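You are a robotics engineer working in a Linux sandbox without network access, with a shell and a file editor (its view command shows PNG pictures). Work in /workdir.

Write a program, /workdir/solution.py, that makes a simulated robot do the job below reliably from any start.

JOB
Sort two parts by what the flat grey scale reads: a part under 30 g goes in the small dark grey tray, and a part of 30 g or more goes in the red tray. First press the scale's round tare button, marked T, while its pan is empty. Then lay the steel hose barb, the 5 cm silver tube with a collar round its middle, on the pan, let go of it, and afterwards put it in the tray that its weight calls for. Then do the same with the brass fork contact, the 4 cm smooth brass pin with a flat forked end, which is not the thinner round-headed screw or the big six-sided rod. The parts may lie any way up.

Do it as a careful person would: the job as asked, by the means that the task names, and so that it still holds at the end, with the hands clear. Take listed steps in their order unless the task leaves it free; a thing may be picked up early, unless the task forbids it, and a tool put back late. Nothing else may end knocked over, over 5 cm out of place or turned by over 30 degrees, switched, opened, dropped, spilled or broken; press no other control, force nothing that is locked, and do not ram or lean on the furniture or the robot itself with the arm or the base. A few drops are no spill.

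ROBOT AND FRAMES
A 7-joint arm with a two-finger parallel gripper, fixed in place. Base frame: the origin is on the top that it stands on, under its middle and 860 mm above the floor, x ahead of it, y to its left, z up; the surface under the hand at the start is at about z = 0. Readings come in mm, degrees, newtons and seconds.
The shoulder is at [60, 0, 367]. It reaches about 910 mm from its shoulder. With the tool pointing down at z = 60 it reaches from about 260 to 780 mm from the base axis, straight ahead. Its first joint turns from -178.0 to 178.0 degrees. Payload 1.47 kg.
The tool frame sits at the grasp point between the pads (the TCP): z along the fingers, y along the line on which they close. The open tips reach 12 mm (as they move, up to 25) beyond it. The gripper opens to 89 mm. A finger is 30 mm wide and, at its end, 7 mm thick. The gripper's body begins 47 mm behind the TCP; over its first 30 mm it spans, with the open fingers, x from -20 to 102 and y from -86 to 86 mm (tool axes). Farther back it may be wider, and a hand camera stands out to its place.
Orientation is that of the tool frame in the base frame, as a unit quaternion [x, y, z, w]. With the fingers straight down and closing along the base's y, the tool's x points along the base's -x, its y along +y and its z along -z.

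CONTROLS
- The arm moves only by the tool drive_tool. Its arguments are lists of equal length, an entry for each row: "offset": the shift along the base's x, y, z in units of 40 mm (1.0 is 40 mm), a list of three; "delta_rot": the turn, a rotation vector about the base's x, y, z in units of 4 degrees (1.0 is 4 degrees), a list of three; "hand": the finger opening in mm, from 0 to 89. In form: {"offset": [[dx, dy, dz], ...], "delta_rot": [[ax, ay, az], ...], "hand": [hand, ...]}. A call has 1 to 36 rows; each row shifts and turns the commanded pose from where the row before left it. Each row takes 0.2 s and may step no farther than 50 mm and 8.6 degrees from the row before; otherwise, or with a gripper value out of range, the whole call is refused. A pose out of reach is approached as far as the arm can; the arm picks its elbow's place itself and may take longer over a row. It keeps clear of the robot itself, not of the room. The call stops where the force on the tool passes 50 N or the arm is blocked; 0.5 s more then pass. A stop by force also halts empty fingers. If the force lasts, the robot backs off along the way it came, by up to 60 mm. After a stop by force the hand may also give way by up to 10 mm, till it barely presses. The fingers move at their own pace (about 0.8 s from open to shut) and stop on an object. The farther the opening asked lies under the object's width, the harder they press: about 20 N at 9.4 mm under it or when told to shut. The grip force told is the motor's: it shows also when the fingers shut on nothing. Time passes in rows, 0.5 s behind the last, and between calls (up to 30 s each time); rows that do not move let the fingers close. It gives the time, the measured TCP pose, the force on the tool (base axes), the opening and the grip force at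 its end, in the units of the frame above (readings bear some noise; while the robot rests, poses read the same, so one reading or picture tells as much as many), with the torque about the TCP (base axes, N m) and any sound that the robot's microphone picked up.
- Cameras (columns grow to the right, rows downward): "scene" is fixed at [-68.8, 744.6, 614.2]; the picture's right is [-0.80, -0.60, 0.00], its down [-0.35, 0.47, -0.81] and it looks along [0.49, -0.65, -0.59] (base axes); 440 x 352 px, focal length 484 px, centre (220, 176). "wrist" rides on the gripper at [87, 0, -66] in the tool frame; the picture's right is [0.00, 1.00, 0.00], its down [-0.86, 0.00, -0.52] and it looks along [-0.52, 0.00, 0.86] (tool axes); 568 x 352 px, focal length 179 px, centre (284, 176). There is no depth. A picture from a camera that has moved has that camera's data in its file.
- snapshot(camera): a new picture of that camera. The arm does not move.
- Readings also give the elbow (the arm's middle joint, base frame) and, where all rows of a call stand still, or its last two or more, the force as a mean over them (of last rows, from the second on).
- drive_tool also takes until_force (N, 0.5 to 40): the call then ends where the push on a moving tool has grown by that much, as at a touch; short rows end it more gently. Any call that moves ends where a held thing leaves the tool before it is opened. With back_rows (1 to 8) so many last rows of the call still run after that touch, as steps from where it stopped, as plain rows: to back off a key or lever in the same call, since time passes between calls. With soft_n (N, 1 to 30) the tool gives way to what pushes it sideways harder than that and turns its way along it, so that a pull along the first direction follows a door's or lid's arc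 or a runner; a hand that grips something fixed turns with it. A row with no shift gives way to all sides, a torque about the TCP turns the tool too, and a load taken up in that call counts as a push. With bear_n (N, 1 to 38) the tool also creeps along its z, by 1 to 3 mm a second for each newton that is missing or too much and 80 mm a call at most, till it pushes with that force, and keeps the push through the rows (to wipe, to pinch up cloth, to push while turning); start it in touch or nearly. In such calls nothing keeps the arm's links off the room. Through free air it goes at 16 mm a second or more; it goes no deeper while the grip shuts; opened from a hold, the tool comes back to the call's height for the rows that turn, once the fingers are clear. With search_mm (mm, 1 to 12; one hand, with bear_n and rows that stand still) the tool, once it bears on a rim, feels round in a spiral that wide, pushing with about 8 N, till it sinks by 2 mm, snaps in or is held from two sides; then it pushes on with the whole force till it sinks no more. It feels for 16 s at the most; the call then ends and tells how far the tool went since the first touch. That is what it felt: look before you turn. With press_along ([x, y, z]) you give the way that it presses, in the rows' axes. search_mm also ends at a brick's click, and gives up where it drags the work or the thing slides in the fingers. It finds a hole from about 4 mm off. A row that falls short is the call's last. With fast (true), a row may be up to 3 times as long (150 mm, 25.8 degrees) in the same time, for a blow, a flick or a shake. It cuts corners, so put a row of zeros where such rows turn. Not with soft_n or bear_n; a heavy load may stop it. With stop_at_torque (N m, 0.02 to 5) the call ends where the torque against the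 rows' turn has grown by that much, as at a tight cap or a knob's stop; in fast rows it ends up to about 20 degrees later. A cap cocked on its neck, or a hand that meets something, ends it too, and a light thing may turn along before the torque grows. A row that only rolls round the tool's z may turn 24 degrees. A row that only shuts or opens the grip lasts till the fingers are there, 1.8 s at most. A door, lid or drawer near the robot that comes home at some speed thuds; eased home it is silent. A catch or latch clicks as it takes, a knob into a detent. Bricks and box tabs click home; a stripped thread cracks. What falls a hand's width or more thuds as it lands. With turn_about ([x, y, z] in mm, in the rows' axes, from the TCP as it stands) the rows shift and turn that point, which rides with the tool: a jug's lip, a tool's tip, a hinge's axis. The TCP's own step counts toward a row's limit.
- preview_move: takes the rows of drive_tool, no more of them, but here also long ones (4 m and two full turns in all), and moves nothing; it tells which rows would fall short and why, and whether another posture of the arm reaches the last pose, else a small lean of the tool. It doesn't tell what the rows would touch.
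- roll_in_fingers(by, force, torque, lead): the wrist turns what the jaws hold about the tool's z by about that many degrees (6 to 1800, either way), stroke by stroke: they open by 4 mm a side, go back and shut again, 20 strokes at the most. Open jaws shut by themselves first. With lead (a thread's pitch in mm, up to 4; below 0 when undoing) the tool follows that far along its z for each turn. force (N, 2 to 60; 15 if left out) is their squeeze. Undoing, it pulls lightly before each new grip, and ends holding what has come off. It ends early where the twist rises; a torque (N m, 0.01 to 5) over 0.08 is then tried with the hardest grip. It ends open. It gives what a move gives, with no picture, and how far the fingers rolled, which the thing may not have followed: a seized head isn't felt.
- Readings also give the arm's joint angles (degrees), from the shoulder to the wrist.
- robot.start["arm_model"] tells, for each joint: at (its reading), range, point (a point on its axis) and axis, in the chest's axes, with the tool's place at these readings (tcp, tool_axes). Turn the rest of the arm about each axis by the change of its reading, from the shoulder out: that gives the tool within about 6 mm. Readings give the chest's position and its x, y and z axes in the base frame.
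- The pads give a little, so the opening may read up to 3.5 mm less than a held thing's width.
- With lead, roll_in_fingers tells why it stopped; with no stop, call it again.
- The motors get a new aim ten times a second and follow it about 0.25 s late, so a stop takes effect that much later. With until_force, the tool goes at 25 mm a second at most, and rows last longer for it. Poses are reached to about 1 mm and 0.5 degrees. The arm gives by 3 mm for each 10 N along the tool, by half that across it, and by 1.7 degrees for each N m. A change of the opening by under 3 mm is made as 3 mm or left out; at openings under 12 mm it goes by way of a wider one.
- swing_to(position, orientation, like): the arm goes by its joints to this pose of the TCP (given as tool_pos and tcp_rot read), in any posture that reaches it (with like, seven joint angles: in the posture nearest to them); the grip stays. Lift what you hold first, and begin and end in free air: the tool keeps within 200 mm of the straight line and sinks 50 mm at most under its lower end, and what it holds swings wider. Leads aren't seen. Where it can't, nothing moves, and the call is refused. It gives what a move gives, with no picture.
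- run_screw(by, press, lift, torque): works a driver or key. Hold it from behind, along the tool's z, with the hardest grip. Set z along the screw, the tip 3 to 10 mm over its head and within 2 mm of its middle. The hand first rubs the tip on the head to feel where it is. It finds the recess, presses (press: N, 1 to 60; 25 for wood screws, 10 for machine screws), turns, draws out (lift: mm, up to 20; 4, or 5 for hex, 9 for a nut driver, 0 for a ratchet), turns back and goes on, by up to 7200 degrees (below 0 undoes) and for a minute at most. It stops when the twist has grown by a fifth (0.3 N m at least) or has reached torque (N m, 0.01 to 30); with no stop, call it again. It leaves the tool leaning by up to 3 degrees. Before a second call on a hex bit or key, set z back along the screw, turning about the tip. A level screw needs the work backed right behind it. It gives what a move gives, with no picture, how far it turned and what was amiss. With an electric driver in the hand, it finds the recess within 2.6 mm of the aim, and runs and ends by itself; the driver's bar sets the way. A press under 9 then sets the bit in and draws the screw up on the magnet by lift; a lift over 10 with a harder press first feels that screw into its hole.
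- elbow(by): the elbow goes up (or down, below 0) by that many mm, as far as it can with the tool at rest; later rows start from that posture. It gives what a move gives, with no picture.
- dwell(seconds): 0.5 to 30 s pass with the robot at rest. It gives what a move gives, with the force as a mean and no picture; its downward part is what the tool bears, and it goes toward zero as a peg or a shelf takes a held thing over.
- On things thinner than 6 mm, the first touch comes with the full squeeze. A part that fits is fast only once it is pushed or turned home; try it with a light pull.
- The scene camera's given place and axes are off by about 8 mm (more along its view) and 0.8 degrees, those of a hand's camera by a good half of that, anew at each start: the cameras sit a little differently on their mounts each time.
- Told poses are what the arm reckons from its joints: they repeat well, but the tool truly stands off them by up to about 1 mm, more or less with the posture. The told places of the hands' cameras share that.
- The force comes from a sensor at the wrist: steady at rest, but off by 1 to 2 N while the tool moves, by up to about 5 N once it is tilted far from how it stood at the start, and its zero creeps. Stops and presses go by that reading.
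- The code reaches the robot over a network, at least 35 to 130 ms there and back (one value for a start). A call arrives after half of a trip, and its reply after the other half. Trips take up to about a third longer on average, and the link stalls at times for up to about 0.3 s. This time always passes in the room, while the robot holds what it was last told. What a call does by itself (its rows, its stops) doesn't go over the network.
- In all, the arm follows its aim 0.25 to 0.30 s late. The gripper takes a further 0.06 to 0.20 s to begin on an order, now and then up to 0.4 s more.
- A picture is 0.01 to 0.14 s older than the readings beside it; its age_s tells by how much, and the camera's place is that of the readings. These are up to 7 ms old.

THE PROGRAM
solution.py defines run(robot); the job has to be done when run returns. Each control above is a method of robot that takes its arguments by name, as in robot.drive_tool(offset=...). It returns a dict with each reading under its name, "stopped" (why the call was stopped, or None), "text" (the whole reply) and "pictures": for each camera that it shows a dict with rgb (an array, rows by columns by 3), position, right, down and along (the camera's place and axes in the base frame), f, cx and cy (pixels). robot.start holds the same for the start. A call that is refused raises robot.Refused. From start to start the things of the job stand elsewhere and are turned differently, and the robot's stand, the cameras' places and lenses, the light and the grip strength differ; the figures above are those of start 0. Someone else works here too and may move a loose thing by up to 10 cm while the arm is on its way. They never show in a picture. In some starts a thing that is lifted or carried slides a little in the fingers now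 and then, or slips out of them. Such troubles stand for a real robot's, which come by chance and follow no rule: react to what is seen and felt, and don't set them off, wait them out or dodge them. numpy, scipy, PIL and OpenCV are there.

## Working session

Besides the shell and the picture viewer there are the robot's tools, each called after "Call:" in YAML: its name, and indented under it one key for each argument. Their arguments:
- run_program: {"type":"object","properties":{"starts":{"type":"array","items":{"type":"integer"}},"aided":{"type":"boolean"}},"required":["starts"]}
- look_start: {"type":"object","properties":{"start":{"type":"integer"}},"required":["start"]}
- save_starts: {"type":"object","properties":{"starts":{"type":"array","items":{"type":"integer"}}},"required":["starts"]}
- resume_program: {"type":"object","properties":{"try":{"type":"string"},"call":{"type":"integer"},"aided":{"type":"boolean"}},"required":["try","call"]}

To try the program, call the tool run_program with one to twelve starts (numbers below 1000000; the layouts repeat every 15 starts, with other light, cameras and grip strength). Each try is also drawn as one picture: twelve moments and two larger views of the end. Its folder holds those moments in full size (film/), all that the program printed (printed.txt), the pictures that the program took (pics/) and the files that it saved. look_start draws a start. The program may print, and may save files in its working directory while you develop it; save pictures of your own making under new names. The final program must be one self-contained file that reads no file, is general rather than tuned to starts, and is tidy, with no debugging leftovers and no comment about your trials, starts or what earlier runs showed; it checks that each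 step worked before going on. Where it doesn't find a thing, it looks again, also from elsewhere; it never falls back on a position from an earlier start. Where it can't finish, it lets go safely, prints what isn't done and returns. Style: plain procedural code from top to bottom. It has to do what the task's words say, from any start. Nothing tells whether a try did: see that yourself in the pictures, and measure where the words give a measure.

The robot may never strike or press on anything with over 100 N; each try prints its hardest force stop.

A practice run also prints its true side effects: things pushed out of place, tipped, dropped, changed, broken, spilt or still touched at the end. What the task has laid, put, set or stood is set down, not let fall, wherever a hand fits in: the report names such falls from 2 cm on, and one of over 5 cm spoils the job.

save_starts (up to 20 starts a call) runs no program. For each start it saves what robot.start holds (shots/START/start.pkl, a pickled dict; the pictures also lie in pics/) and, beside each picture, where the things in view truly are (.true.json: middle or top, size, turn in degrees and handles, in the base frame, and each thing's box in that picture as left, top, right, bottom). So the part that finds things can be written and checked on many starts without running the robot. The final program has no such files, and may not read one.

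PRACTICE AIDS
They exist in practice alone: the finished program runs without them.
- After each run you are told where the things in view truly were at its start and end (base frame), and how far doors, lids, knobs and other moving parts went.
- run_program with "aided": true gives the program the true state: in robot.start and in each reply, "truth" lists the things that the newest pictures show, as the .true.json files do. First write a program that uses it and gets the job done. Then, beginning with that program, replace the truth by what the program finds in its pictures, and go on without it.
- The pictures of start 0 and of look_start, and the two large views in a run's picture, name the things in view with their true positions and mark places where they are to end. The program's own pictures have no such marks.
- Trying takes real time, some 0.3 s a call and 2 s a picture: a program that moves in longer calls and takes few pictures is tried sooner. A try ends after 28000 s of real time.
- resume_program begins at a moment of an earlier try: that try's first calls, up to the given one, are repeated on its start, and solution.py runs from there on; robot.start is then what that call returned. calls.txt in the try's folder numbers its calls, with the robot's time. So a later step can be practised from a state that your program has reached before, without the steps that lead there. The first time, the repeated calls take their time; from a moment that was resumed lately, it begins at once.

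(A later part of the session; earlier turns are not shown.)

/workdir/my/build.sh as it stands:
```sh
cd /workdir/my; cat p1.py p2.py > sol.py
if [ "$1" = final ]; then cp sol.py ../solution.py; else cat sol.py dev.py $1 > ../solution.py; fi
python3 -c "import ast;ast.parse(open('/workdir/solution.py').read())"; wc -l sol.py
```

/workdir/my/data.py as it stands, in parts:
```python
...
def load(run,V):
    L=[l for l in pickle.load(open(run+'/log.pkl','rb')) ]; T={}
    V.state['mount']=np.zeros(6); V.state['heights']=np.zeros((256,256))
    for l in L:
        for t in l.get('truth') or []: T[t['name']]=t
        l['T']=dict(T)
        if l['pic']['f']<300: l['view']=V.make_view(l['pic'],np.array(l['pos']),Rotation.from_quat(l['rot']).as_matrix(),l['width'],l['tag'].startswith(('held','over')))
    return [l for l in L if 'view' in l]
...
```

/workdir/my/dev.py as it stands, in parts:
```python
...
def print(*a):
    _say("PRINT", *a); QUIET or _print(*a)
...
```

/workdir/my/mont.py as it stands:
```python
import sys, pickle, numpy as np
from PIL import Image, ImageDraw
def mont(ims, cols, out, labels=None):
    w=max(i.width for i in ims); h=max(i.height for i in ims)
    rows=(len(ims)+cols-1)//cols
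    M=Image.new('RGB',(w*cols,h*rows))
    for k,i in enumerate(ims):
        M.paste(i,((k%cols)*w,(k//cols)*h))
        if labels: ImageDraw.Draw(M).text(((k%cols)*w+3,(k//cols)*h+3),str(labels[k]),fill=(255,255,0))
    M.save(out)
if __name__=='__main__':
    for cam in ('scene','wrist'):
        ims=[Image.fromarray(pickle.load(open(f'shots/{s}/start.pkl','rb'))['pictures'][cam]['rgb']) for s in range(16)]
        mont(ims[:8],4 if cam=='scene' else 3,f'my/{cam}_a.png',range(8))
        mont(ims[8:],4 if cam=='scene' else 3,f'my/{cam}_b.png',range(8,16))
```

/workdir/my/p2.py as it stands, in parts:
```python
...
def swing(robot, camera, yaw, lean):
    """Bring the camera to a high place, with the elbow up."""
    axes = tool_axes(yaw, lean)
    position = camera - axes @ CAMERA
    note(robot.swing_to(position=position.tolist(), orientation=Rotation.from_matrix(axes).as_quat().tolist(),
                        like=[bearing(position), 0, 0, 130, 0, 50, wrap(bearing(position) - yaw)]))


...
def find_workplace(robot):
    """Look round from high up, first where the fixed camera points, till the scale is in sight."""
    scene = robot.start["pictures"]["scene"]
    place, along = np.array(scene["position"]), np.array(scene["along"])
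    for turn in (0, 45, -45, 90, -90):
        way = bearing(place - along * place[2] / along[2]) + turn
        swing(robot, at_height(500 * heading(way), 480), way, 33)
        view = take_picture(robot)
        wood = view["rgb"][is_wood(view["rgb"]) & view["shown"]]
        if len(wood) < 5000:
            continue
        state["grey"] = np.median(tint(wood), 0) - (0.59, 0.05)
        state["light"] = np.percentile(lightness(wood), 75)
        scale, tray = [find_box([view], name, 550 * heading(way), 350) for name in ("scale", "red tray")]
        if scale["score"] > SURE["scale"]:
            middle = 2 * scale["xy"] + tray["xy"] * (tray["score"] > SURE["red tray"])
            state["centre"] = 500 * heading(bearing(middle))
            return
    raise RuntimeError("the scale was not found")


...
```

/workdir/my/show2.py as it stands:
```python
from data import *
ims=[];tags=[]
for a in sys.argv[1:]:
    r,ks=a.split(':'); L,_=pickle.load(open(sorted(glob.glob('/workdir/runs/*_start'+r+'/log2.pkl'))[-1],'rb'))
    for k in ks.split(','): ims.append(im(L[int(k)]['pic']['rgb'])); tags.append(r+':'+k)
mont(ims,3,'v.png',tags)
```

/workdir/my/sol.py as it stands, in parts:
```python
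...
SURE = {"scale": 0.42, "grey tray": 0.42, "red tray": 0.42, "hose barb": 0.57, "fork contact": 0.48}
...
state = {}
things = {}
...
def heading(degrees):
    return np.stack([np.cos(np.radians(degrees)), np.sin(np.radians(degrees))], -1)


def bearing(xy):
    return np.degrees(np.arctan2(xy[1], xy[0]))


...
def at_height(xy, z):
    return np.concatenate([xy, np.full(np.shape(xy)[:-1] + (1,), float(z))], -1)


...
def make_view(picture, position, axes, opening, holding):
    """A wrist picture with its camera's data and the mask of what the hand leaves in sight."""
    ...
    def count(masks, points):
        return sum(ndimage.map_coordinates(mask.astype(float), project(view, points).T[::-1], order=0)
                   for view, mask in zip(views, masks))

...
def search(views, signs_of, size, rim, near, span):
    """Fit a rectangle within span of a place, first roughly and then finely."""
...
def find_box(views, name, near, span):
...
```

Call:
run_program:
  starts: [104,96,126,106,107,108,109,110]

```text
start 104: the program ran to its end; ended at 374 s after 266 calls; force stops 0; side effects: none; picture: runs/024_start104/film.png
truly, at the start (base frame, mm): parts scale tare button middle [310.0, 517.0, 19.0], slid to -0.0 (shut 0.0, open 2.0); steel hose barb middle [322.0, 321.0, 9.0], turned -135.0 degrees; parts scale pan top [423.0, 482.0, 18.0], turned -135.0 degrees; count tray top [434.0, 198.0, 4.0], turned 56.0 degrees; brass fork contact middle [587.0, 431.0, 6.0], turned -135.0 degrees; reject tray top [545.0, 320.0, 4.0], turned 77.0 degrees; heat dial of the dryer middle [427.0, 72.0, 155.0], turned to -90.0 degrees (shut -90.0, open 90.0); power switch of the dryer middle [532.0, 168.0, 150.0], turned to 9.0 degrees (shut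 9.0, open -9.0); start key of the dryer middle [386.0, 17.0, 152.0], slid to -0.0 (shut 0.0, open 2.0); drawer of the parts dryer middle [479.0, 65.0, 59.0], slid to 0.0 (shut 0.0, open 160.0); parts dryer middle [540.0, 4.0, 103.0], turned -135.0 degrees; grey counting tray middle [434.0, 198.0, 9.0], turned 56.0 degrees; red tray for rejects middle [545.0, 320.0, 11.0], turned 77.0 degrees; threaded nickel sleeve middle [532.0, 354.0, 12.0], turned 97.0 degrees; zero key of the tester middle [770.0, 299.0, 217.0], slid to -0.0 (shut 0.0, open 2.0); lever of the compression tester middle [819.0, 180.0, 335.0], turned to -0.0 degrees (shut 0.0, open 110.0)
truly, at the end (base frame, mm): parts scale tare button middle [310.0, 517.0, 19.0], slid to -0.0 (shut 0.0, open 2.0); steel hose barb middle [441.0, 202.0, 13.0], turned 6.0 degrees; parts scale pan top [423.0, 482.0, 18.0], turned -135.0 degrees; count tray top [434.0, 198.0, 4.0], turned 56.0 degrees; brass fork contact middle [545.0, 310.0, 10.0], turned 154.0 degrees; reject tray top [545.0, 320.0, 4.0], turned 77.0 degrees; power switch of the dryer middle [532.0, 168.0, 150.0], turned to 9.0 degrees (shut 9.0, open -9.0); heat dial of the dryer middle [427.0, 72.0, 155.0], turned to -90.0 degrees (shut -90.0, open 90.0); vice jaw middle [148.0, 417.0, 70.0], slid to 0.0 (shut 0.0, open 80.0); parts scale middle [410.0, 495.0, 9.0], turned -135.0 degrees; threaded nickel sleeve middle [532.0, 354.0, 12.0], turned 97.0 degrees; grey counting tray middle [434.0, 198.0, 9.0], turned 56.0 degrees; red tray for rejects middle [545.0, 320.0, 11.0], turned 77.0 degrees; start key of the dryer middle [386.0, 17.0, 152.0], slid to -0.0 (shut 0.0, open 2.0); drawer of the parts dryer middle [479.0, 65.0, 59.0], slid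 to 0.0 (shut 0.0, open 160.0); vice screw bar middle [95.0, 470.0, 46.0], turned to 0.0 degrees (shut 0.0, open 200.0)
truly, parts that move: parts scale tare button slides from 0 (shut) to 2 (open) mm: -0 at the start, -0 to 1.4 on the way, -0 at the end; heat dial of the dryer turns from -90 (shut) to 90 (open) degrees: -90 at the start, -90 to -90 on the way, -90 at the end; power switch of the dryer turns from 9 (shut) to -9 (open) degrees: 9 at the start, 9 to 9 on the way, 9 at the end; start key of the dryer slides from 0 (shut) to 2 (open) mm: -0 at the start, -0 to -0 on the way, -0 at the end; drawer of the parts dryer slides from 0 (shut) to 160 (open) mm: 0 at the start, 0 to 0 on the way, 0 at the end; zero key of the tester slides from 0 (shut) to 2 (open) mm: -0 at the start, -0 to -0 on the way, -0 at the end; lever of the compression tester turns from 0 (shut) to 110 (open) degrees: -0 at the start, -0 to -0 on the way, -0 at the end; vice jaw slides from 0 (shut) to 80 (open) mm: 0 at the start, 0 to 0 on the way, 0 at the end
Trying again: the hose barb slipped out of the fingers.
Trying again: the hose barb slipped out of the fingers.
The hose barb weighs 25 g.
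The hose barb lies in the grey tray.
Trying again: the fork contact doesn't show where it was.
Trying again: the fork contact doesn't show where it was.
The fork contact weighs 36 g.
Trying again: the fork contact slipped out of the fingers.
The fork contact lies in the red tray.
time 374.2 pictures 57

start 96: the program ran to its end; ended at 263 s after 165 calls; force stops 0; side effects: none; picture: runs/024_start96/film.png
truly, at the start (base frame, mm): parts scale tare button middle [275.0, 411.0, 19.0], slid to -0.0 (shut 0.0, open 2.0); steel hose barb middle [286.0, 215.0, 9.0], turned -135.0 degrees; parts scale pan top [387.0, 376.0, 18.0], turned -135.0 degrees; count tray top [325.0, 105.0, 4.0], turned -22.0 degrees; brass fork contact middle [551.0, 325.0, 6.0], turned -135.0 degrees; reject tray top [673.0, 65.0, 4.0], turned -63.0 degrees; power switch of the dryer middle [497.0, 62.0, 150.0], turned to 9.0 degrees (shut 9.0, open -9.0); heat dial of the dryer middle [392.0, -34.0, 155.0], turned to -90.0 degrees (shut -90.0, open 90.0); start key of the dryer middle [351.0, -89.0, 152.0], slid to -0.0 (shut 0.0, open 2.0); grey counting tray middle [325.0, 105.0, 9.0], turned -22.0 degrees; drawer of the parts dryer middle [444.0, -41.0, 59.0], slid to 0.0 (shut 0.0, open 160.0); parts dryer middle [505.0, -102.0, 103.0], turned -135.0 degrees; parts scale middle [375.0, 389.0, 9.0], turned -135.0 degrees; vice jaw middle [113.0, 311.0, 70.0], slid to 0.0 (shut 0.0, open 80.0); zero key of the tester middle [735.0, 193.0, 217.0], slid to -0.0 (shut 0.0, open 2.0); red tray for rejects middle [673.0, 65.0, 11.0], turned -63.0 degrees
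truly, at the end (base frame, mm): parts scale tare button middle [275.0, 411.0, 19.0], slid to -0.0 (shut 0.0, open 2.0); steel hose barb middle [321.0, 108.0, 13.0], turned -24.0 degrees; parts scale pan top [387.0, 376.0, 18.0], turned -135.0 degrees; count tray top [325.0, 105.0, 4.0], turned -22.0 degrees; brass fork contact middle [666.0, 64.0, 10.0], turned 135.0 degrees; reject tray top [673.0, 65.0, 4.0], turned -63.0 degrees; power switch of the dryer middle [497.0, 62.0, 150.0], turned to 9.0 degrees (shut 9.0, open -9.0); parts scale middle [375.0, 389.0, 9.0], turned -135.0 degrees; zero key of the tester middle [735.0, 193.0, 217.0], slid to -0.0 (shut 0.0, open 2.0); heat dial of the dryer middle [392.0, -34.0, 155.0], turned to -90.0 degrees (shut -90.0, open 90.0); grey counting tray middle [325.0, 105.0, 9.0], turned -22.0 degrees; ram of the tester middle [774.0, 159.0, 238.0], slid to -0.0 (shut 0.0, open 76.0); pen middle [648.0, 306.0, 5.0], turned -131.0 degrees; drawer of the parts dryer middle [444.0, -41.0, 59.0], slid to 0.0 (shut 0.0, open 160.0); start key of the dryer middle [351.0, -89.0, 152.0], slid to -0.0 (shut 0.0, open 2.0); vice jaw middle [113.0, 311.0, 70.0], slid to 0.0 (shut 0.0, open 80.0)
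truly, parts that move: parts scale tare button slides from 0 (shut) to 2 (open) mm: -0 at the start, -0 to 1.4 on the way, -0 at the end; power switch of the dryer turns from 9 (shut) to -9 (open) degrees: 9 at the start, 9 to 9 on the way, 9 at the end; heat dial of the dryer turns from -90 (shut) to 90 (open) degrees: -90 at the start, -90 to -90 on the way, -90 at the end; start key of the dryer slides from 0 (shut) to 2 (open) mm: -0 at the start, -0 to -0 on the way, -0 at the end; drawer of the parts dryer slides from 0 (shut) to 160 (open) mm: 0 at the start, 0 to 0 on the way, 0 at the end; vice jaw slides from 0 (shut) to 80 (open) mm: 0 at the start, 0 to 0 on the way, 0 at the end; zero key of the tester slides from 0 (shut) to 2 (open) mm: -0 at the start, -0 to -0 on the way, -0 at the end; bottom second small parts cabinet drawer slides from 0 (shut) to 125 (open) mm: 0 at the start, 0 to 0 on the way, 0 at the end
The hose barb weighs 25 g.
The hose barb lies in the grey tray.
The fork contact weighs 36 g.
The fork contact lies in the red tray.
time 263.1 pictures 36

start 126: the program ran to its end; ended at 104 s after 82 calls; force stops 0; side effects: none; picture: runs/024_start126/film.png
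truly, at the start (base frame, mm): parts scale tare button middle [275.0, 411.0, 19.0], slid to -0.0 (shut 0.0, open 2.0); steel hose barb middle [286.0, 215.0, 9.0], turned -135.0 degrees; parts scale pan top [387.0, 376.0, 18.0], turned -135.0 degrees; count tray top [325.0, 105.0, 4.0], turned -22.0 degrees; brass fork contact middle [551.0, 325.0, 6.0], turned -135.0 degrees; reject tray top [673.0, 65.0, 4.0], turned -63.0 degrees; pen middle [648.0, 306.0, 5.0], turned -131.0 degrees; batch card middle [694.0, 253.0, 0.0], turned -131.0 degrees; parts scale middle [375.0, 389.0, 9.0], turned -135.0 degrees; brass nozzle middle [706.0, 427.0, 11.0], turned 45.0 degrees; power switch of the dryer middle [497.0, 62.0, 150.0], turned to 9.0 degrees (shut 9.0, open -9.0); brass nozzle middle [724.0, 444.0, 11.0], turned -87.0 degrees; green tray for passed parts middle [707.0, 460.0, 11.0], turned -135.0 degrees; brass nozzle middle [747.0, 468.0, 11.0], turned 119.0 degrees; red tray for rejects middle [673.0, 65.0, 11.0], turned -63.0 degrees; lever of the compression tester middle [784.0, 74.0, 335.0], turned to -0.0 degrees (shut 0.0, open 110.0)
truly, at the end (base frame, mm): parts scale tare button middle [275.0, 411.0, 19.0], slid to -0.0 (shut 0.0, open 2.0); steel hose barb middle [286.0, 215.0, 9.0], turned -135.0 degrees; parts scale pan top [387.0, 376.0, 18.0], turned -135.0 degrees; count tray top [325.0, 105.0, 4.0], turned -22.0 degrees; brass fork contact middle [551.0, 325.0, 6.0], turned -135.0 degrees; reject tray top [673.0, 65.0, 4.0], turned -63.0 degrees; power switch of the dryer middle [497.0, 62.0, 150.0], turned to 9.0 degrees (shut 9.0, open -9.0); heat dial of the dryer middle [392.0, -34.0, 155.0], turned to -90.0 degrees (shut -90.0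, open 90.0); parts dryer middle [505.0, -102.0, 103.0], turned -135.0 degrees; start key of the dryer middle [351.0, -89.0, 152.0], slid to -0.0 (shut 0.0, open 2.0); drawer of the parts dryer middle [444.0, -41.0, 59.0], slid to 0.0 (shut 0.0, open 160.0); lever of the compression tester middle [784.0, 74.0, 335.0], turned to -0.0 degrees (shut 0.0, open 110.0); zero key of the tester middle [735.0, 193.0, 217.0], slid to -0.0 (shut 0.0, open 2.0); ram of the tester middle [774.0, 159.0, 238.0], slid to -0.0 (shut 0.0, open 76.0); red tray for rejects middle [673.0, 65.0, 11.0], turned -63.0 degrees; parts dryer plug middle [805.0, -97.0, 170.0], turned -135.0 degrees
truly, parts that move: parts scale tare button slides from 0 (shut) to 2 (open) mm: -0 at the start, -0 to -0 on the way, -0 at the end; power switch of the dryer turns from 9 (shut) to -9 (open) degrees: 9 at the start, 9 to 9 on the way, 9 at the end; lever of the compression tester turns from 0 (shut) to 110 (open) degrees: -0 at the start, -0 to -0 on the way, -0 at the end; heat dial of the dryer turns from -90 (shut) to 90 (open) degrees: -90 at the start, -90 to -90 on the way, -90 at the end; start key of the dryer slides from 0 (shut) to 2 (open) mm: -0 at the start, -0 to -0 on the way, -0 at the end; drawer of the parts dryer slides from 0 (shut) to 160 (open) mm: 0 at the start, 0 to 0 on the way, 0 at the end; zero key of the tester slides from 0 (shut) to 2 (open) mm: -0 at the start, -0 to -0 on the way, -0 at the end; ram of the tester slides from 0 (shut) to 76 (open) mm: -0 at the start, -0 to -0 on the way, -0 at the end
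Stopped: the scale was not found. Not done: tare the scale; weigh and sort the hose barb; weigh and sort the fork contact.
time 103.8 pictures 25

start 106: the program ran to its end; ended at 292 s after 192 calls; force stops 0; side effects: none; picture: runs/024_start106/film.png
truly, at the start (base frame, mm): parts scale tare button middle [310.0, 446.0, 19.0], slid to -0.0 (shut 0.0, open 2.0); steel hose barb middle [322.0, 251.0, 9.0], turned -135.0 degrees; parts scale pan top [423.0, 412.0, 18.0], turned -135.0 degrees; count tray top [358.0, 132.0, 4.0], turned -37.0 degrees; brass fork contact middle [587.0, 361.0, 6.0], turned -135.0 degrees; reject tray top [638.0, 141.0, 4.0], turned -38.0 degrees; power switch of the dryer middle [532.0, 97.0, 150.0], turned to 9.0 degrees (shut 9.0, open -9.0); parts scale middle [410.0, 424.0, 9.0], turned -135.0 degrees; heat dial of the dryer middle [427.0, 1.0, 155.0], turned to -90.0 degrees (shut -90.0, open 90.0); grey counting tray middle [358.0, 132.0, 9.0], turned -37.0 degrees; red tray for rejects middle [638.0, 141.0, 11.0], turned -38.0 degrees; vice jaw middle [148.0, 347.0, 70.0], slid to 0.0 (shut 0.0, open 80.0); pen middle [684.0, 342.0, 5.0], turned -131.0 degrees; drawer of the parts dryer middle [479.0, -6.0, 59.0], slid to 0.0 (shut 0.0, open 160.0); ram of the tester middle [810.0, 195.0, 238.0], slid to -0.0 (shut 0.0, open 76.0); batch card middle [730.0, 289.0, 0.0], turned -131.0 degrees
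truly, at the end (base frame, mm): parts scale tare button middle [310.0, 446.0, 19.0], slid to -0.0 (shut 0.0, open 2.0); steel hose barb middle [357.0, 134.0, 13.0], turned -102.0 degrees; parts scale pan top [423.0, 412.0, 18.0], turned -135.0 degrees; count tray top [358.0, 132.0, 4.0], turned -37.0 degrees; brass fork contact middle [638.0, 146.0, 10.0], turned -113.0 degrees; reject tray top [638.0, 141.0, 4.0], turned -38.0 degrees; power switch of the dryer middle [532.0, 97.0, 150.0], turned to 9.0 degrees (shut 9.0, open -9.0); heat dial of the dryer middle [427.0, 1.0, 155.0], turned to -90.0 degrees (shut -90.0, open 90.0); parts scale middle [410.0, 424.0, 9.0], turned -135.0 degrees; grey counting tray middle [358.0, 132.0, 9.0], turned -37.0 degrees; vice jaw middle [148.0, 347.0, 70.0], slid to 0.0 (shut 0.0, open 80.0); start key of the dryer middle [386.0, -54.0, 152.0], slid to -0.0 (shut 0.0, open 2.0); drawer of the parts dryer middle [479.0, -6.0, 59.0], slid to 0.0 (shut 0.0, open 160.0); red tray for rejects middle [638.0, 141.0, 11.0], turned -38.0 degrees; pen middle [684.0, 342.0, 5.0], turned -131.0 degrees; parts dryer middle [540.0, -66.0, 103.0], turned -135.0 degrees
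truly, parts that move: parts scale tare button slides from 0 (shut) to 2 (open) mm: -0 at the start, -0 to 1.4 on the way, -0 at the end; power switch of the dryer turns from 9 (shut) to -9 (open) degrees: 9 at the start, 9 to 9 on the way, 9 at the end; heat dial of the dryer turns from -90 (shut) to 90 (open) degrees: -90 at the start, -90 to -90 on the way, -90 at the end; vice jaw slides from 0 (shut) to 80 (open) mm: 0 at the start, 0 to 0 on the way, 0 at the end; drawer of the parts dryer slides from 0 (shut) to 160 (open) mm: 0 at the start, 0 to 0 on the way, 0 at the end; ram of the tester slides from 0 (shut) to 76 (open) mm: -0 at the start, -0 to -0 on the way, -0 at the end; start key of the dryer slides from 0 (shut) to 2 (open) mm: -0 at the start, -0 to -0 on the way, -0 at the end; zero key of the tester slides from 0 (shut) to 2 (open) mm: -0 at the start, -0 to -0 on the way, -0 at the end
Trying again: the hose barb slipped out of the fingers.
Trying again: the hose barb doesn't show where it was.
The hose barb weighs 25 g.
The hose barb lies in the grey tray.
The fork contact weighs 36 g.
The fork contact lies in the red tray.
time 291.7 pictures 41

start 107: the program ran to its end; ended at 260 s after 188 calls; force stops 0; side effects: none; picture: runs/024_start107/film.png
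truly, at the start (base frame, mm): parts scale tare button middle [310.0, 446.0, 19.0], slid to -0.0 (shut 0.0, open 2.0); steel hose barb middle [322.0, 251.0, 9.0], turned -135.0 degrees; parts scale pan top [423.0, 412.0, 18.0], turned -135.0 degrees; count tray top [309.0, 91.0, 4.0], turned 133.0 degrees; brass fork contact middle [587.0, 361.0, 6.0], turned -135.0 degrees; reject tray top [501.0, 252.0, 4.0], turned -54.0 degrees; vice jaw middle [148.0, 347.0, 70.0], slid to 0.0 (shut 0.0, open 80.0); parts scale middle [410.0, 424.0, 9.0], turned -135.0 degrees; vice screw bar middle [95.0, 400.0, 46.0], turned to 0.0 degrees (shut 0.0, open 200.0); red tray for rejects middle [501.0, 252.0, 11.0], turned -54.0 degrees; heat dial of the dryer middle [427.0, 1.0, 155.0], turned to -90.0 degrees (shut -90.0, open 90.0); grey counting tray middle [309.0, 91.0, 9.0], turned 133.0 degrees; start key of the dryer middle [386.0, -54.0, 152.0], slid to -0.0 (shut 0.0, open 2.0); drawer of the parts dryer middle [479.0, -6.0, 59.0], slid to 0.0 (shut 0.0, open 160.0)
truly, at the end (base frame, mm): parts scale tare button middle [310.0, 446.0, 19.0], slid to -0.0 (shut 0.0, open 2.0); steel hose barb middle [304.0, 101.0, 13.0], turned 132.0 degrees; parts scale pan top [423.0, 412.0, 18.0], turned -135.0 degrees; count tray top [309.0, 91.0, 4.0], turned 133.0 degrees; brass fork contact middle [496.0, 258.0, 10.0], turned -114.0 degrees; reject tray top [501.0, 252.0, 4.0], turned -54.0 degrees; power switch of the dryer middle [532.0, 97.0, 150.0], turned to 9.0 degrees (shut 9.0, open -9.0); parts scale middle [410.0, 424.0, 9.0], turned -135.0 degrees; red tray for rejects middle [501.0, 252.0, 11.0], turned -54.0 degrees; vice jaw middle [148.0, 347.0, 70.0],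 slid to 0.0 (shut 0.0, open 80.0); threaded nickel sleeve middle [535.0, 239.0, 12.0], turned -34.0 degrees; heat dial of the dryer middle [427.0, 1.0, 155.0], turned to -90.0 degrees (shut -90.0, open 90.0); grey counting tray middle [309.0, 91.0, 9.0], turned 133.0 degrees; vice screw bar middle [95.0, 400.0, 46.0], turned to 0.0 degrees (shut 0.0, open 200.0); start key of the dryer middle [386.0, -54.0, 152.0], slid to -0.0 (shut 0.0, open 2.0); drawer of the parts dryer middle [479.0, -6.0, 59.0], slid to 0.0 (shut 0.0, open 160.0)
truly, parts that move: parts scale tare button slides from 0 (shut) to 2 (open) mm: -0 at the start, -0 to 1.4 on the way, -0 at the end; vice jaw slides from 0 (shut) to 80 (open) mm: 0 at the start, 0 to 0 on the way, 0 at the end; vice screw bar turns from 0 (shut) to 200 (open) degrees: 0 at the start, 0 to 0 on the way, 0 at the end; heat dial of the dryer turns from -90 (shut) to 90 (open) degrees: -90 at the start, -90 to -90 on the way, -90 at the end; start key of the dryer slides from 0 (shut) to 2 (open) mm: -0 at the start, -0 to -0 on the way, -0 at the end; drawer of the parts dryer slides from 0 (shut) to 160 (open) mm: 0 at the start, 0 to 0 on the way, 0 at the end; zero key of the tester slides from 0 (shut) to 2 (open) mm: -0 at the start, -0 to -0 on the way, -0 at the end; ram of the tester slides from 0 (shut) to 76 (open) mm: -0 at the start, -0 to -0 on the way, -0 at the end
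The hose barb weighs 25 g.
Trying again: the grey tray doesn't show where it was.
The hose barb lies in the grey tray.
Trying again: the fork contact doesn't show where it was.
The fork contact weighs 36 g.
The fork contact lies in the red tray.
time 259.5 pictures 43

start 108: the program ran to its end; ended at 241 s after 166 calls; force stops 0; side effects: none; picture: runs/024_start108/film.png
truly, at the start (base frame, mm): parts scale tare button middle [346.0, 482.0, 19.0], slid to -0.0 (shut 0.0, open 2.0); steel hose barb middle [357.0, 286.0, 9.0], turned -135.0 degrees; parts scale pan top [458.0, 447.0, 18.0], turned -135.0 degrees; count tray top [618.0, 205.0, 4.0], turned 135.0 degrees; brass fork contact middle [622.0, 396.0, 6.0], turned -135.0 degrees; reject tray top [429.0, 197.0, 4.0], turned -24.0 degrees; power switch of the dryer middle [567.0, 133.0, 150.0], turned to 9.0 degrees (shut 9.0, open -9.0); heat dial of the dryer middle [462.0, 37.0, 155.0], turned to -90.0 degrees (shut -90.0, open 90.0); start key of the dryer middle [422.0, -19.0, 152.0], slid to -0.0 (shut 0.0, open 2.0); threaded nickel sleeve middle [465.0, 203.0, 12.0], turned -4.0 degrees; drawer of the parts dryer middle [515.0, 30.0, 59.0], slid to 0.0 (shut 0.0, open 160.0); red tray for rejects middle [429.0, 197.0, 11.0], turned -24.0 degrees; parts dryer middle [576.0, -31.0, 103.0], turned -135.0 degrees; grey counting tray middle [618.0, 205.0, 9.0], turned 135.0 degrees; zero key of the tester middle [806.0, 264.0, 217.0], slid to -0.0 (shut 0.0, open 2.0); parts scale middle [445.0, 460.0, 9.0], turned -135.0 degrees
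truly, at the end (base frame, mm): parts scale tare button middle [346.0, 482.0, 19.0], slid to -0.0 (shut 0.0, open 2.0); steel hose barb middle [612.0, 209.0, 13.0], turned -56.0 degrees; parts scale pan top [458.0, 447.0, 18.0], turned -135.0 degrees; count tray top [618.0, 205.0, 4.0], turned 135.0 degrees; brass fork contact middle [418.0, 197.0, 10.0], turned -116.0 degrees; reject tray top [429.0, 197.0, 4.0], turned -24.0 degrees; power switch of the dryer middle [567.0, 133.0, 150.0], turned to 9.0 degrees (shut 9.0, open -9.0); vice jaw middle [183.0, 382.0, 70.0], slid to 0.0 (shut 0.0, open 80.0); red tray for rejects middle [429.0, 197.0, 11.0], turned -24.0 degrees; parts scale middle [445.0, 460.0, 9.0], turned -135.0 degrees; heat dial of the dryer middle [462.0, 37.0, 155.0], turned to -90.0 degrees (shut -90.0, open 90.0); vice screw bar middle [131.0, 435.0, 46.0], turned to 0.0 degrees (shut 0.0, open 200.0); start key of the dryer middle [422.0, -19.0, 152.0], slid to -0.0 (shut 0.0, open 2.0); grey counting tray middle [618.0, 205.0, 9.0], turned 135.0 degrees; drawer of the parts dryer middle [515.0, 30.0, 59.0], slid to 0.0 (shut 0.0, open 160.0); zero key of the tester middle [806.0, 264.0, 217.0], slid to -0.0 (shut 0.0, open 2.0)
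truly, parts that move: parts scale tare button slides from 0 (shut) to 2 (open) mm: -0 at the start, -0 to 1.3 on the way, -0 at the end; power switch of the dryer turns from 9 (shut) to -9 (open) degrees: 9 at the start, 9 to 9 on the way, 9 at the end; heat dial of the dryer turns from -90 (shut) to 90 (open) degrees: -90 at the start, -90 to -90 on the way, -90 at the end; start key of the dryer slides from 0 (shut) to 2 (open) mm: -0 at the start, -0 to -0 on the way, -0 at the end; drawer of the parts dryer slides from 0 (shut) to 160 (open) mm: 0 at the start, 0 to 0 on the way, 0 at the end; zero key of the tester slides from 0 (shut) to 2 (open) mm: -0 at the start, -0 to -0 on the way, -0 at the end; lever of the compression tester turns from 0 (shut) to 110 (open) degrees: -0 at the start, -0 to -0 on the way, -0 at the end; ram of the tester slides from 0 (shut) to 76 (open) mm: -0 at the start, -0 to -0 on the way, -0 at the end
The hose barb weighs 25 g.
The hose barb lies in the grey tray.
The fork contact weighs 36 g.
The fork contact lies in the red tray.
time 241.2 pictures 36

start 109: the program ran to its end; ended at 234 s after 162 calls; force stops 0; side effects: none; picture: runs/024_start109/film.png
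truly, at the start (base frame, mm): parts scale tare button middle [310.0, 446.0, 19.0], slid to -0.0 (shut 0.0, open 2.0); steel hose barb middle [322.0, 251.0, 9.0], turned -135.0 degrees; parts scale pan top [423.0, 412.0, 18.0], turned -135.0 degrees; count tray top [383.0, 84.0, 4.0], turned -172.0 degrees; brass fork contact middle [587.0, 361.0, 6.0], turned -135.0 degrees; reject tray top [622.0, 191.0, 4.0], turned -116.0 degrees; power switch of the dryer middle [532.0, 97.0, 150.0], turned to 9.0 degrees (shut 9.0, open -9.0); parts scale middle [410.0, 424.0, 9.0], turned -135.0 degrees; heat dial of the dryer middle [427.0, 1.0, 155.0], turned to -90.0 degrees (shut -90.0, open 90.0); vice jaw middle [148.0, 347.0, 70.0], slid to 0.0 (shut 0.0, open 80.0); zero key of the tester middle [770.0, 228.0, 217.0], slid to -0.0 (shut 0.0, open 2.0); red tray for rejects middle [622.0, 191.0, 11.0], turned -116.0 degrees; grey counting tray middle [383.0, 84.0, 9.0], turned -172.0 degrees; pen middle [684.0, 342.0, 5.0], turned -131.0 degrees; start key of the dryer middle [386.0, -54.0, 152.0], slid to -0.0 (shut 0.0, open 2.0); ram of the tester middle [810.0, 194.0, 238.0], slid to -0.0 (shut 0.0, open 76.0)
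truly, at the end (base frame, mm): parts scale tare button middle [310.0, 446.0, 19.0], slid to -0.0 (shut 0.0, open 2.0); steel hose barb middle [378.0, 83.0, 13.0], turned -53.0 degrees; parts scale pan top [423.0, 412.0, 18.0], turned -135.0 degrees; count tray top [383.0, 84.0, 4.0], turned -172.0 degrees; brass fork contact middle [628.0, 198.0, 10.0], turned 121.0 degrees; reject tray top [622.0, 191.0, 4.0], turned -116.0 degrees; power switch of the dryer middle [532.0, 97.0, 150.0], turned to 9.0 degrees (shut 9.0, open -9.0); parts scale middle [410.0, 424.0, 9.0], turned -135.0 degrees; heat dial of the dryer middle [427.0, 1.0, 155.0], turned to -90.0 degrees (shut -90.0, open 90.0); vice jaw middle [148.0, 347.0, 70.0], slid to 0.0 (shut 0.0, open 80.0); grey counting tray middle [383.0, 84.0, 9.0], turned -172.0 degrees; start key of the dryer middle [386.0, -54.0, 152.0], slid to -0.0 (shut 0.0, open 2.0); red tray for rejects middle [622.0, 191.0, 11.0], turned -116.0 degrees; zero key of the tester middle [770.0, 228.0, 217.0], slid to -0.0 (shut 0.0, open 2.0); threaded nickel sleeve middle [627.0, 155.0, 12.0], turned -96.0 degrees; drawer of the parts dryer middle [479.0, -6.0, 59.0], slid to 0.0 (shut 0.0, open 160.0)
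truly, parts that move: parts scale tare button slides from 0 (shut) to 2 (open) mm: -0 at the start, -0 to 1.4 on the way, -0 at the end; power switch of the dryer turns from 9 (shut) to -9 (open) degrees: 9 at the start, 9 to 9 on the way, 9 at the end; heat dial of the dryer turns from -90 (shut) to 90 (open) degrees: -90 at the start, -90 to -90 on the way, -90 at the end; vice jaw slides from 0 (shut) to 80 (open) mm: 0 at the start, 0 to 0 on the way, 0 at the end; zero key of the tester slides from 0 (shut) to 2 (open) mm: -0 at the start, -0 to -0 on the way, -0 at the end; start key of the dryer slides from 0 (shut) to 2 (open) mm: -0 at the start, -0 to -0 on the way, -0 at the end; ram of the tester slides from 0 (shut) to 76 (open) mm: -0 at the start, -0 to -0 on the way, -0 at the end; drawer of the parts dryer slides from 0 (shut) to 160 (open) mm: 0 at the start, 0 to 0 on the way, 0 at the end
The hose barb weighs 25 g.
The hose barb lies in the grey tray.
The fork contact weighs 36 g.
The fork contact lies in the red tray.
time 233.7 pictures 36

start 110: the program ran to its end; ended at 311 s after 211 calls; force stops 0; side effects: none; picture: runs/024_start110/film.png
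truly, at the start (base frame, mm): parts scale tare button middle [310.0, 446.0, 19.0], slid to -0.0 (shut 0.0, open 2.0); steel hose barb middle [322.0, 251.0, 9.0], turned -135.0 degrees; parts scale pan top [423.0, 412.0, 18.0], turned -135.0 degrees; count tray top [436.0, 128.0, 4.0], turned -159.0 degrees; brass fork contact middle [587.0, 361.0, 6.0], turned -135.0 degrees; reject tray top [597.0, 204.0, 4.0], turned -103.0 degrees; vice jaw middle [148.0, 347.0, 70.0], slid to 0.0 (shut 0.0, open 80.0); parts scale middle [410.0, 424.0, 9.0], turned -135.0 degrees; vice screw bar middle [95.0, 400.0, 46.0], turned to 0.0 degrees (shut 0.0, open 200.0); power switch of the dryer middle [532.0, 97.0, 150.0], turned to 9.0 degrees (shut 9.0, open -9.0); grey counting tray middle [436.0, 128.0, 9.0], turned -159.0 degrees; red tray for rejects middle [597.0, 204.0, 11.0], turned -103.0 degrees; heat dial of the dryer middle [427.0, 1.0, 155.0], turned to -90.0 degrees (shut -90.0, open 90.0)
truly, at the end (base frame, mm): parts scale tare button middle [310.0, 446.0, 19.0], slid to -0.0 (shut 0.0, open 2.0); steel hose barb middle [434.0, 126.0, 13.0], turned -71.0 degrees; parts scale pan top [423.0, 412.0, 18.0], turned -135.0 degrees; count tray top [436.0, 128.0, 4.0], turned -159.0 degrees; brass fork contact middle [604.0, 218.0, 11.0], turned 166.0 degrees; reject tray top [597.0, 204.0, 4.0], turned -103.0 degrees; power switch of the dryer middle [532.0, 97.0, 150.0], turned to 9.0 degrees (shut 9.0, open -9.0); parts scale middle [410.0, 424.0, 9.0], turned -135.0 degrees; heat dial of the dryer middle [427.0, 1.0, 155.0], turned to -90.0 degrees (shut -90.0, open 90.0); grey counting tray middle [436.0, 128.0, 9.0], turned -159.0 degrees; vice jaw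 middle [148.0, 347.0, 70.0], slid to 0.0 (shut 0.0, open 80.0); red tray for rejects middle [597.0, 204.0, 11.0], turned -103.0 degrees; threaded nickel sleeve middle [610.0, 171.0, 12.0], turned -83.0 degrees; start key of the dryer middle [386.0, -54.0, 152.0], slid to -0.0 (shut 0.0, open 2.0); drawer of the parts dryer middle [479.0, -6.0, 59.0], slid to 0.0 (shut 0.0, open 160.0); pen middle [684.0, 342.0, 5.0], turned -131.0 degrees
truly, parts that move: parts scale tare button slides from 0 (shut) to 2 (open) mm: -0 at the start, -0 to 1.4 on the way, -0 at the end; vice jaw slides from 0 (shut) to 80 (open) mm: 0 at the start, 0 to 0 on the way, 0 at the end; vice screw bar turns from 0 (shut) to 200 (open) degrees: 0 at the start, 0 to 0 on the way, 0 at the end; power switch of the dryer turns from 9 (shut) to -9 (open) degrees: 9 at the start, 9 to 9 on the way, 9 at the end; heat dial of the dryer turns from -90 (shut) to 90 (open) degrees: -90 at the start, -90 to -90 on the way, -90 at the end; start key of the dryer slides from 0 (shut) to 2 (open) mm: -0 at the start, -0 to -0 on the way, -0 at the end; ram of the tester slides from 0 (shut) to 76 (open) mm: -0 at the start, -0 to -0 on the way, -0 at the end; drawer of the parts dryer slides from 0 (shut) to 160 (open) mm: 0 at the start, 0 to 0 on the way, 0 at the end
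The hose barb weighs 25 g.
The hose barb lies in the grey tray.
Trying again: the fork contact slipped out of the fingers.
The fork contact weighs 36 g.
Trying again: the fork contact slipped out of the fingers.
The fork contact lies in the red tray.
time 310.6 pictures 46
```

```bash
cd /workdir/my; grep -E "FIND|picture|PRINT" ../runs/024_start126/trace.txt | cut -c1-110 | grep -B1 -E "FIND|PRINT" | grep -v "^--"; python3 show2.py 126:0,1,4,7,10,13; python3 -c "
import pickle;L,_=pickle.load(open('/workdir/runs/024_start126/log2.pkl','rb'));print(L[-1]['st'])"
```

```text
   6.4 picture 0
   6.4 FIND_BOX ['scale'] 0.42 [513.   -1.6] 44  (0.2s)
   6.4 FIND_BOX ['red tray'] 0.85 [681.4  65. ] 118  (0.1s)
  42.3 picture 12
  45.5 FIND_BOX ['scale'] 0.57 [376.3 388.1] 315  (0.4s)
  45.5 FIND_BOX ['grey tray'] 0.53 [329.7 103.1] 158  (0.2s)
  45.5 FIND_BOX ['red tray'] 0.60 [676.3  64.8] 117  (0.2s)
  45.5 FIND_PART ['hose barb'] 0.19 [617.7 270.1] 50 bench (2.0s)
  45.5 FIND_PART ['fork contact'] 0.63 [552.7 328.1] 48 bench (1.8s)
  92.8 picture 24
  96.0 FIND_BOX ['scale'] 0.54 [376.3 388.1] 315  (0.3s)
  96.0 FIND_BOX ['grey tray'] 0.54 [326.3 104.8] 158  (0.2s)
  96.0 FIND_BOX ['red tray'] 0.61 [676.3  64.8] 117  (0.2s)
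  96.0 FIND_BOX ['scale'] 0.37 [388.  376.4] 315  (0.3s)
  96.0 PRINT Stopped: the scale was not found. Not done: tare the scale; weigh and sort the hose barb; weigh a
{'mount': array([ 0.41277314,  3.09581131,  0.32486237,  0.02724375, -0.04623545,
       -0.14293782]), 'grey': array([0.01858965, 0.03137894]), 'light': np.float32(4.802664), 'centre': array([499.67273195,  18.08759098])}
```

View /workdir/my/v.png

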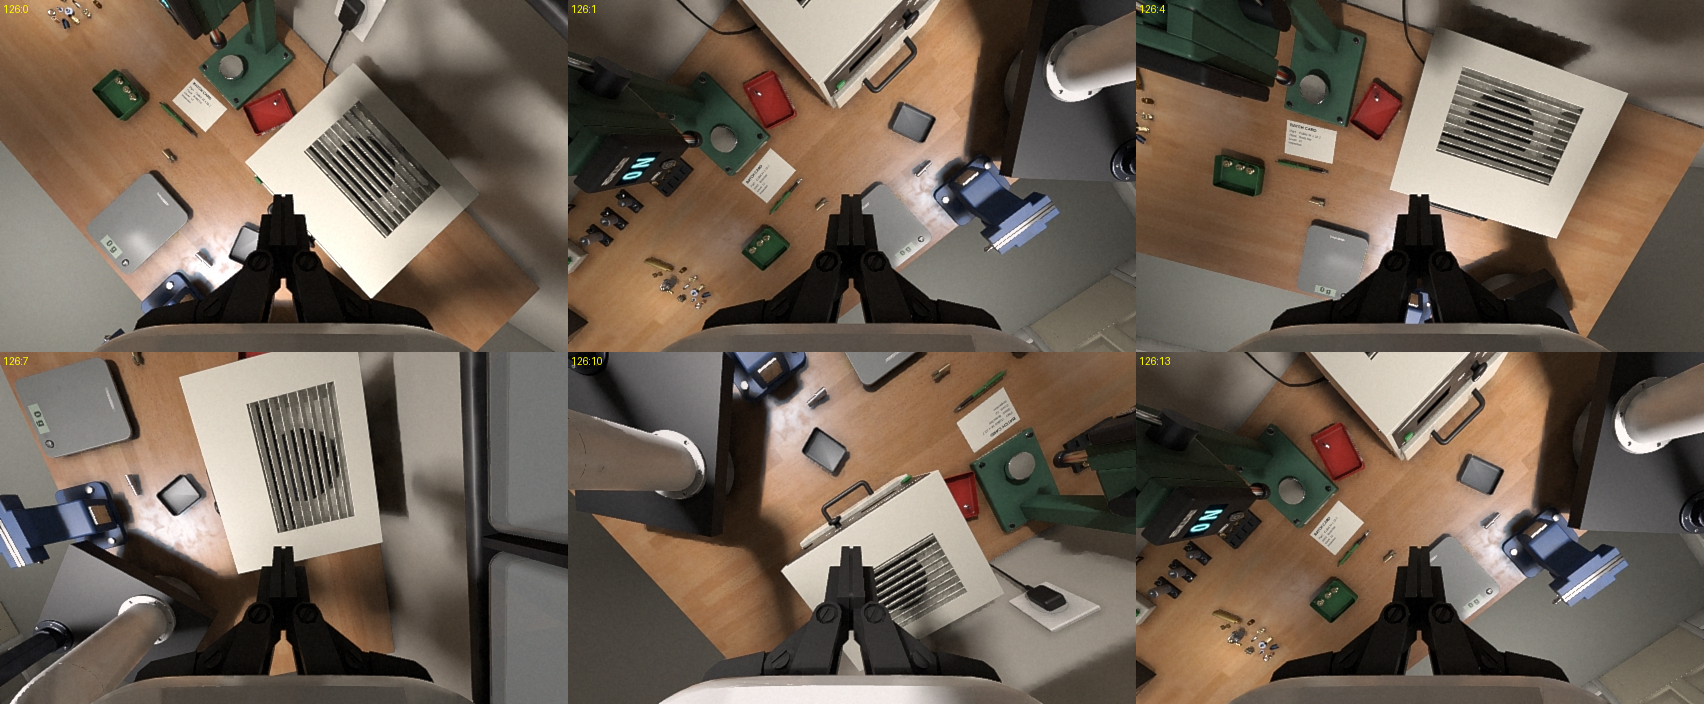

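```bash
cd /workdir/my; cat > t40.py <<'E'
from data import *
import sol as V, json
rows=[]
for s in range(40):
    st=pickle.load(open(f'/workdir/shots/{s}/start.pkl','rb')); sc=st['pictures']['scene']
    p,a=np.array(sc['position']),np.array(sc['along']); aim=(p-a*p[2]/a[2])[:2]
    T=[t for f in glob.glob(f'/workdir/shots/{s}/pics/*.true.json') for t in (lambda d:d if isinstance(d,list) else d['things'])(json.load(open(f)))]
    b=[V.bearing(t['centre']) for t in T if t['name'] in('parts scale',)]
    rows.append('%d: aim %.0f hand %s/%.0f sc %s'%(s,V.bearing(aim),np.round(st['tool_pos']).astype(int),V.bearing(st['tool_pos']),'%.0f'%b[0] if b else '-'))
print('\n'.join(rows))
import re
out=[]
for f in sorted(glob.glob('/workdir/runs/0[12][0-9]_*/trace.txt')):
    t=open(f).read(); m=re.search(r"FIND_BOX \['scale'\] (\S+) \[ ?(\S+) +(\S+) *\]",t); a=re.search(r"at \[(\S+), (\S+),.*\n.*\n.*picture 0",t)
    if m and a: out.append('%s:%.0f:%s'%(f.split('start')[1].split('/')[0],V.bearing([float(a[1]),float(a[2])]),m[1]))
print(' '.join(dict.fromkeys(out)))
E
python3 t40.py; head -5 ../runs/024_start126/trace.txt | cut -c1-150
```

```text
0: aim 9 hand [289 301 301]/46 sc 46
1: aim 12 hand [513 -24 230]/-3 sc -
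2: aim 15 hand [448 166 302]/20 sc -
3: aim 10 hand [533  -6 223]/-1 sc -
4: aim 34 hand [332 182 232]/29 sc 46
5: aim 26 hand [523 108 237]/12 sc -
6: aim 11 hand [273 271 300]/45 sc 46
7: aim 50 hand [ 90 500 211]/80 sc 46
8: aim 40 hand [177 493 255]/70 sc 46
9: aim 13 hand [533  32 227]/3 sc -
10: aim 36 hand [215 310 202]/55 sc 46
11: aim 43 hand [259 461 244]/61 sc 46
12: aim 22 hand [238 384 235]/58 sc 46
13: aim 48 hand [264 398 244]/57 sc 46
14: aim 30 hand [128 432 233]/73 sc 50
15: aim 40 hand [289 403 261]/54 sc 46
16: aim 36 hand [449 289 304]/33 sc 46
17: aim 44 hand [460  43 266]/5 sc -
18: aim 32 hand [165 444 300]/70 sc 46
19: aim 15 hand [458  71 285]/9 sc -
20: aim 44 hand [210 398 270]/62 sc 46
21: aim 18 hand [461 270 304]/30 sc 46
22: aim 39 hand [459  64 274]/8 sc -
23: aim 13 hand [453 283 288]/32 sc 46
24: aim 42 hand [275 322 229]/49 sc 46
25: aim 47 hand [242 445 248]/61 sc 46
26: aim 44 hand [384 355 252]/43 sc 46
27: aim 27 hand [ 67 352 232]/79 sc 46
28: aim 33 hand [334 315 252]/43 sc 46
29: aim 19 hand [448 290 285]/33 sc 50
30: aim 26 hand [523  21 312]/2 sc -
31: aim 27 hand [251 294 205]/49 sc 46
32: aim 40 hand [183 455 284]/68 sc 46
33: aim 39 hand [534  -5 233]/-1 sc -
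34: aim 22 hand [122 357 285]/71 sc 46
35: aim 38 hand [ 74 393 228]/79 sc 46
36: aim 10 hand [489 213 239]/24 sc 46
37: aim 41 hand [462  33 292]/4 sc -
38: aim 20 hand [254 311 206]/51 sc 46
39: aim 10 hand [462 -19 273]/-2 sc -
0:9:0.80 0:9:0.76 1:12:0.77 2:15:0.71 3:10:0.48 5:26:0.69 49:18:0.69 51:19:0.64 52:6:0.69 53:29:0.76 54:42:0.72 55:27:0.61 56:29:0.70 57:52:0.87 58:38:0.77 59:18:0.80 61:20:0.65 62:47:0.85 63:27:0.76 64:20:0.68 65:13:0.71 66:8:0.68 67:32:0.60 68:35:0.79 69:19:0.69 70:40:0.73 71:29:0.70 72:41:0.70 73:18:0.70 74:47:0.85 75:30:0.70 78:43:0.84 86:32:0.72 81:13:0.65 82:51:0.84 87:6:0.70 88:39:0.77 100:25:0.66 101:27:0.68 102:25:0.60 103:50:0.88 104:42:0.80 105:29:0.70 111:9:0.67 96:13:0.62 106:37:0.77 107:21:0.70 108:21:0.77 109:11:0.75 110:42:0.80 126:2:0.42
   1.6   at [549.8, 330.3, 340.1] yaw 180 w 0.0 F [0.3, 0.2, 0.3] E [214.0, 66.0, 613.0] J [16, 25, 23, 84, -10, 73, -140]  
   5.2   at [462.4, 14.9, 377.3] yaw 2 w 0.0 F [0.0, 0.1, -0.3] E [-75.1, -4.9, 632.2] J [2, -37, 0, 155, 0, 30, 0]  
   6.4   at [462.7, 15.1, 377.5] yaw 2 w 0.0 F [0.1, 0.0, -0.3] E [-75.1, -4.9, 632.2] J [2, -37, 0, 154, 0, 30, 0]  
   6.4 picture 0
   6.4 FIND_BOX ['scale'] 0.42 [513.   -1.6] 44  (0.2s)
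```

```bash
cd /workdir/my; cat > t41.py <<'E'
from data import *
import sol as V
seen=set(); out=[]
orig=V.box_signs
for f in sorted(glob.glob('/workdir/runs/0[12][0-9]_*/log2.pkl'))[::-1]:
    s=int(f.split('start')[1].split('/')[0])
    if s in seen: continue
    L,_=pickle.load(open(f,'rb'))
    if len(L)<14 or L[0]['pos'][2]<350 or 'scale' not in L[13]['things']: continue
    seen.add(s); l=L[0]; V.things.clear(); V.state.update(L[1]['st']); V.state['mount']=np.zeros(6)
    v=V.make_view(l['pic'],l['pos'],l['axes'],l['width'],None); way=V.bearing(l['pos']); true=L[13]['things']['scale']['xy']
    V.box_signs=orig; t=time.time(); a=V.find_box([v],'scale',500*V.heading(way),550); t=time.time()-t
    r=V.find_box([v],'red tray',500*V.heading(way),550)
    def masked(view,grid,name):
        sg,sn=orig(view,grid,name); return sg*(np.linalg.norm(grid-true,axis=-1)>150),sn
    V.box_signs=masked; b=V.find_box([v],'scale',500*V.heading(way),550)
    out.append('%d/%.0f: %.2f e%.0f | %.2f %s | r%.2f e%.0f'%(s,way,a['score'],np.linalg.norm(a['xy']-true),b['score'],np.round(b['xy']).astype(int),r['score'],np.linalg.norm(r['xy']-L[13]['things']['red tray']['xy'])))
for i in range(0,len(out),2): print('   '.join(o.ljust(56) for o in out[i:i+2]))
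print(t)
E
python3 t41.py
```

```text
96/13: 0.62 e10 | 0.38 [499 -49] | r0.88 e2                126/2: 0.71 e2 | 0.42 [513  -2] | r0.85 e5              
110/42: 0.80 e6 | 0.38 [ 710 -189] | r0.73 e5              109/11: 0.75 e6 | 0.36 [565  18] | r0.88 e7             
108/21: 0.77 e5 | 0.40 [ 485 -174] | r0.74 e3              107/21: 0.70 e2 | 0.38 [581  -5] | r0.85 e2             
106/37: 0.77 e3 | 0.34 [ 940 -114] | r0.87 e2              104/42: 0.80 e12 | 0.29 [580  44] | r0.86 e13           
111/9: 0.67 e3 | 0.33 [502 -40] | r0.85 e5                 105/29: 0.69 e8 | 0.28 [769 224] | r0.88 e8             
103/50: 0.88 e3 | 0.34 [ 681 -146] | r0.84 e3              102/25: 0.60 e6 | 0.30 [520 -73] | r0.89 e3             
101/27: 0.68 e15 | 0.29 [ 615 -120] | r0.86 e14            100/25: 0.66 e4 | 0.31 [489 -66] | r0.89 e4             
88/39: 0.76 e8 | 0.39 [943 -84] | r0.88 e4                 87/6: 0.70 e3 | 0.42 [514 -19] | r0.83 e5               
82/52: 0.84 e6 | 0.34 [445 773] | r0.72 e11                81/13: 0.65 e8 | 0.39 [533 -82] | r0.87 e9              
86/32: 0.71 e5 | 0.30 [ 866 -198] | r0.86 e3               78/43: 0.84 e4 | 0.34 [ 737 -120] | r0.86 e0            
65/13: 0.71 e7 | 0.39 [ 422 -232] | r0.89 e2               75/30: 0.70 e3 | 0.27 [988 -62] | r0.86 e5              
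74/47: 0.85 e3 | 0.35 [700 -74] | r0.85 e2                 73/18: 0.70 e5 | 0.39 [579  -9] | r0.87 e6              
72/41: 0.70 e2 | 0.37 [ 912 -103] | r0.88 e5               71/29: 0.70 e3 | 0.31 [945 -69] | r0.85 e4              
70/40: 0.72 e5 | 0.40 [ 908 -109] | r0.86 e7               69/19: 0.69 e7 | 0.29 [522 -69] | r0.88 e7              
68/35: 0.79 e8 | 0.30 [624  20] | r0.87 e6                 67/32: 0.60 e5 | 0.30 [ 904 -170] | r0.89 e4            
66/8: 0.68 e8 | 0.42 [498 -40] | r0.87 e8                  64/20: 0.68 e4 | 0.38 [577 -10] | r0.87 e1              
63/27: 0.76 e7 | 0.36 [ 498 -209] | r0.69 e5               62/47: 0.85 e5 | 0.36 [ 693 -163] | r0.86 e2            
61/20: 0.65 e10 | 0.40 [ 430 -257] | r0.84 e4              59/18: 0.80 e10 | 0.35 [574  99] | r0.83 e7             
58/38: 0.77 e3 | 0.31 [ 929 -117] | r0.86 e5               57/52: 0.87 e6 | 0.35 [445 779] | r0.77 e8              
56/29: 0.70 e4 | 0.27 [794 260] | r0.88 e5                 55/27: 0.62 e3 | 0.33 [ 952 -105] | r0.90 e2            
54/42: 0.73 e2 | 0.41 [902 -95] | r0.84 e4                 53/29: 0.76 e5 | 0.33 [626  33] | r0.86 e3              
52/6: 0.69 e5 | 0.39 [507 -29] | r0.84 e4                  51/19: 0.63 e5 | 0.37 [531 -61] | r0.85 e6              
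49/18: 0.70 e9 | 0.39 [584  -9] | r0.84 e7                 5/26: 0.69 e3 | 0.28 [985 -54] | r0.86 e3               
3/10: 0.80 e4 | 0.39 [626  82] | r0.70 e4                  2/15: 0.71 e5 | 0.37 [ 415 -237] | r0.84 e5             
1/12: 0.78 e7 | 0.39 [622  -7] | r0.79 e6                  0/9: 0.76 e6 | 0.45 [572  27] | r0.84 e8                
0.21854424476623535
```

```bash
cd /workdir/my; python3 - <<'E'
s=open('p2.py').read()
def rep(a,b):
    global s
    assert s.count(a)==1,a
    s=s.replace(a,b)
rep('''    """Look round from high up, first where the fixed camera points, till the scale is in sight."""
''','''    """Look down from high up, where the fixed camera points and where the hand began, till the scale is plain to see."""
''')
rep('''    for turn in (0, 45, -45, 90, -90):
        way = bearing(place - along * place[2] / along[2]) + turn
        swing(robot, at_height(500 * heading(way), 480), way, 33)
''','''    ways = bearing(place - along * place[2] / along[2]), bearing(robot.start["tool_pos"])
    for way, turn in [(way, turn) for turn in (0, 80, -80) for way in ways]:
        spot = 500 * heading(way)
        swing(robot, at_height(spot, 480), way + turn, 33)
''')
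rep('''550 * heading(way), 350) for name in ("scale", "red tray")]
        if scale["score"] > SURE["scale"]:''','''spot, 550) for name in ("scale", "red tray")]
        if scale["score"] > SURE["scale"] + 0.1:''')
open('p2.py','w').write(s)
E
sh build.sh
```

```text
926 sol.py
```

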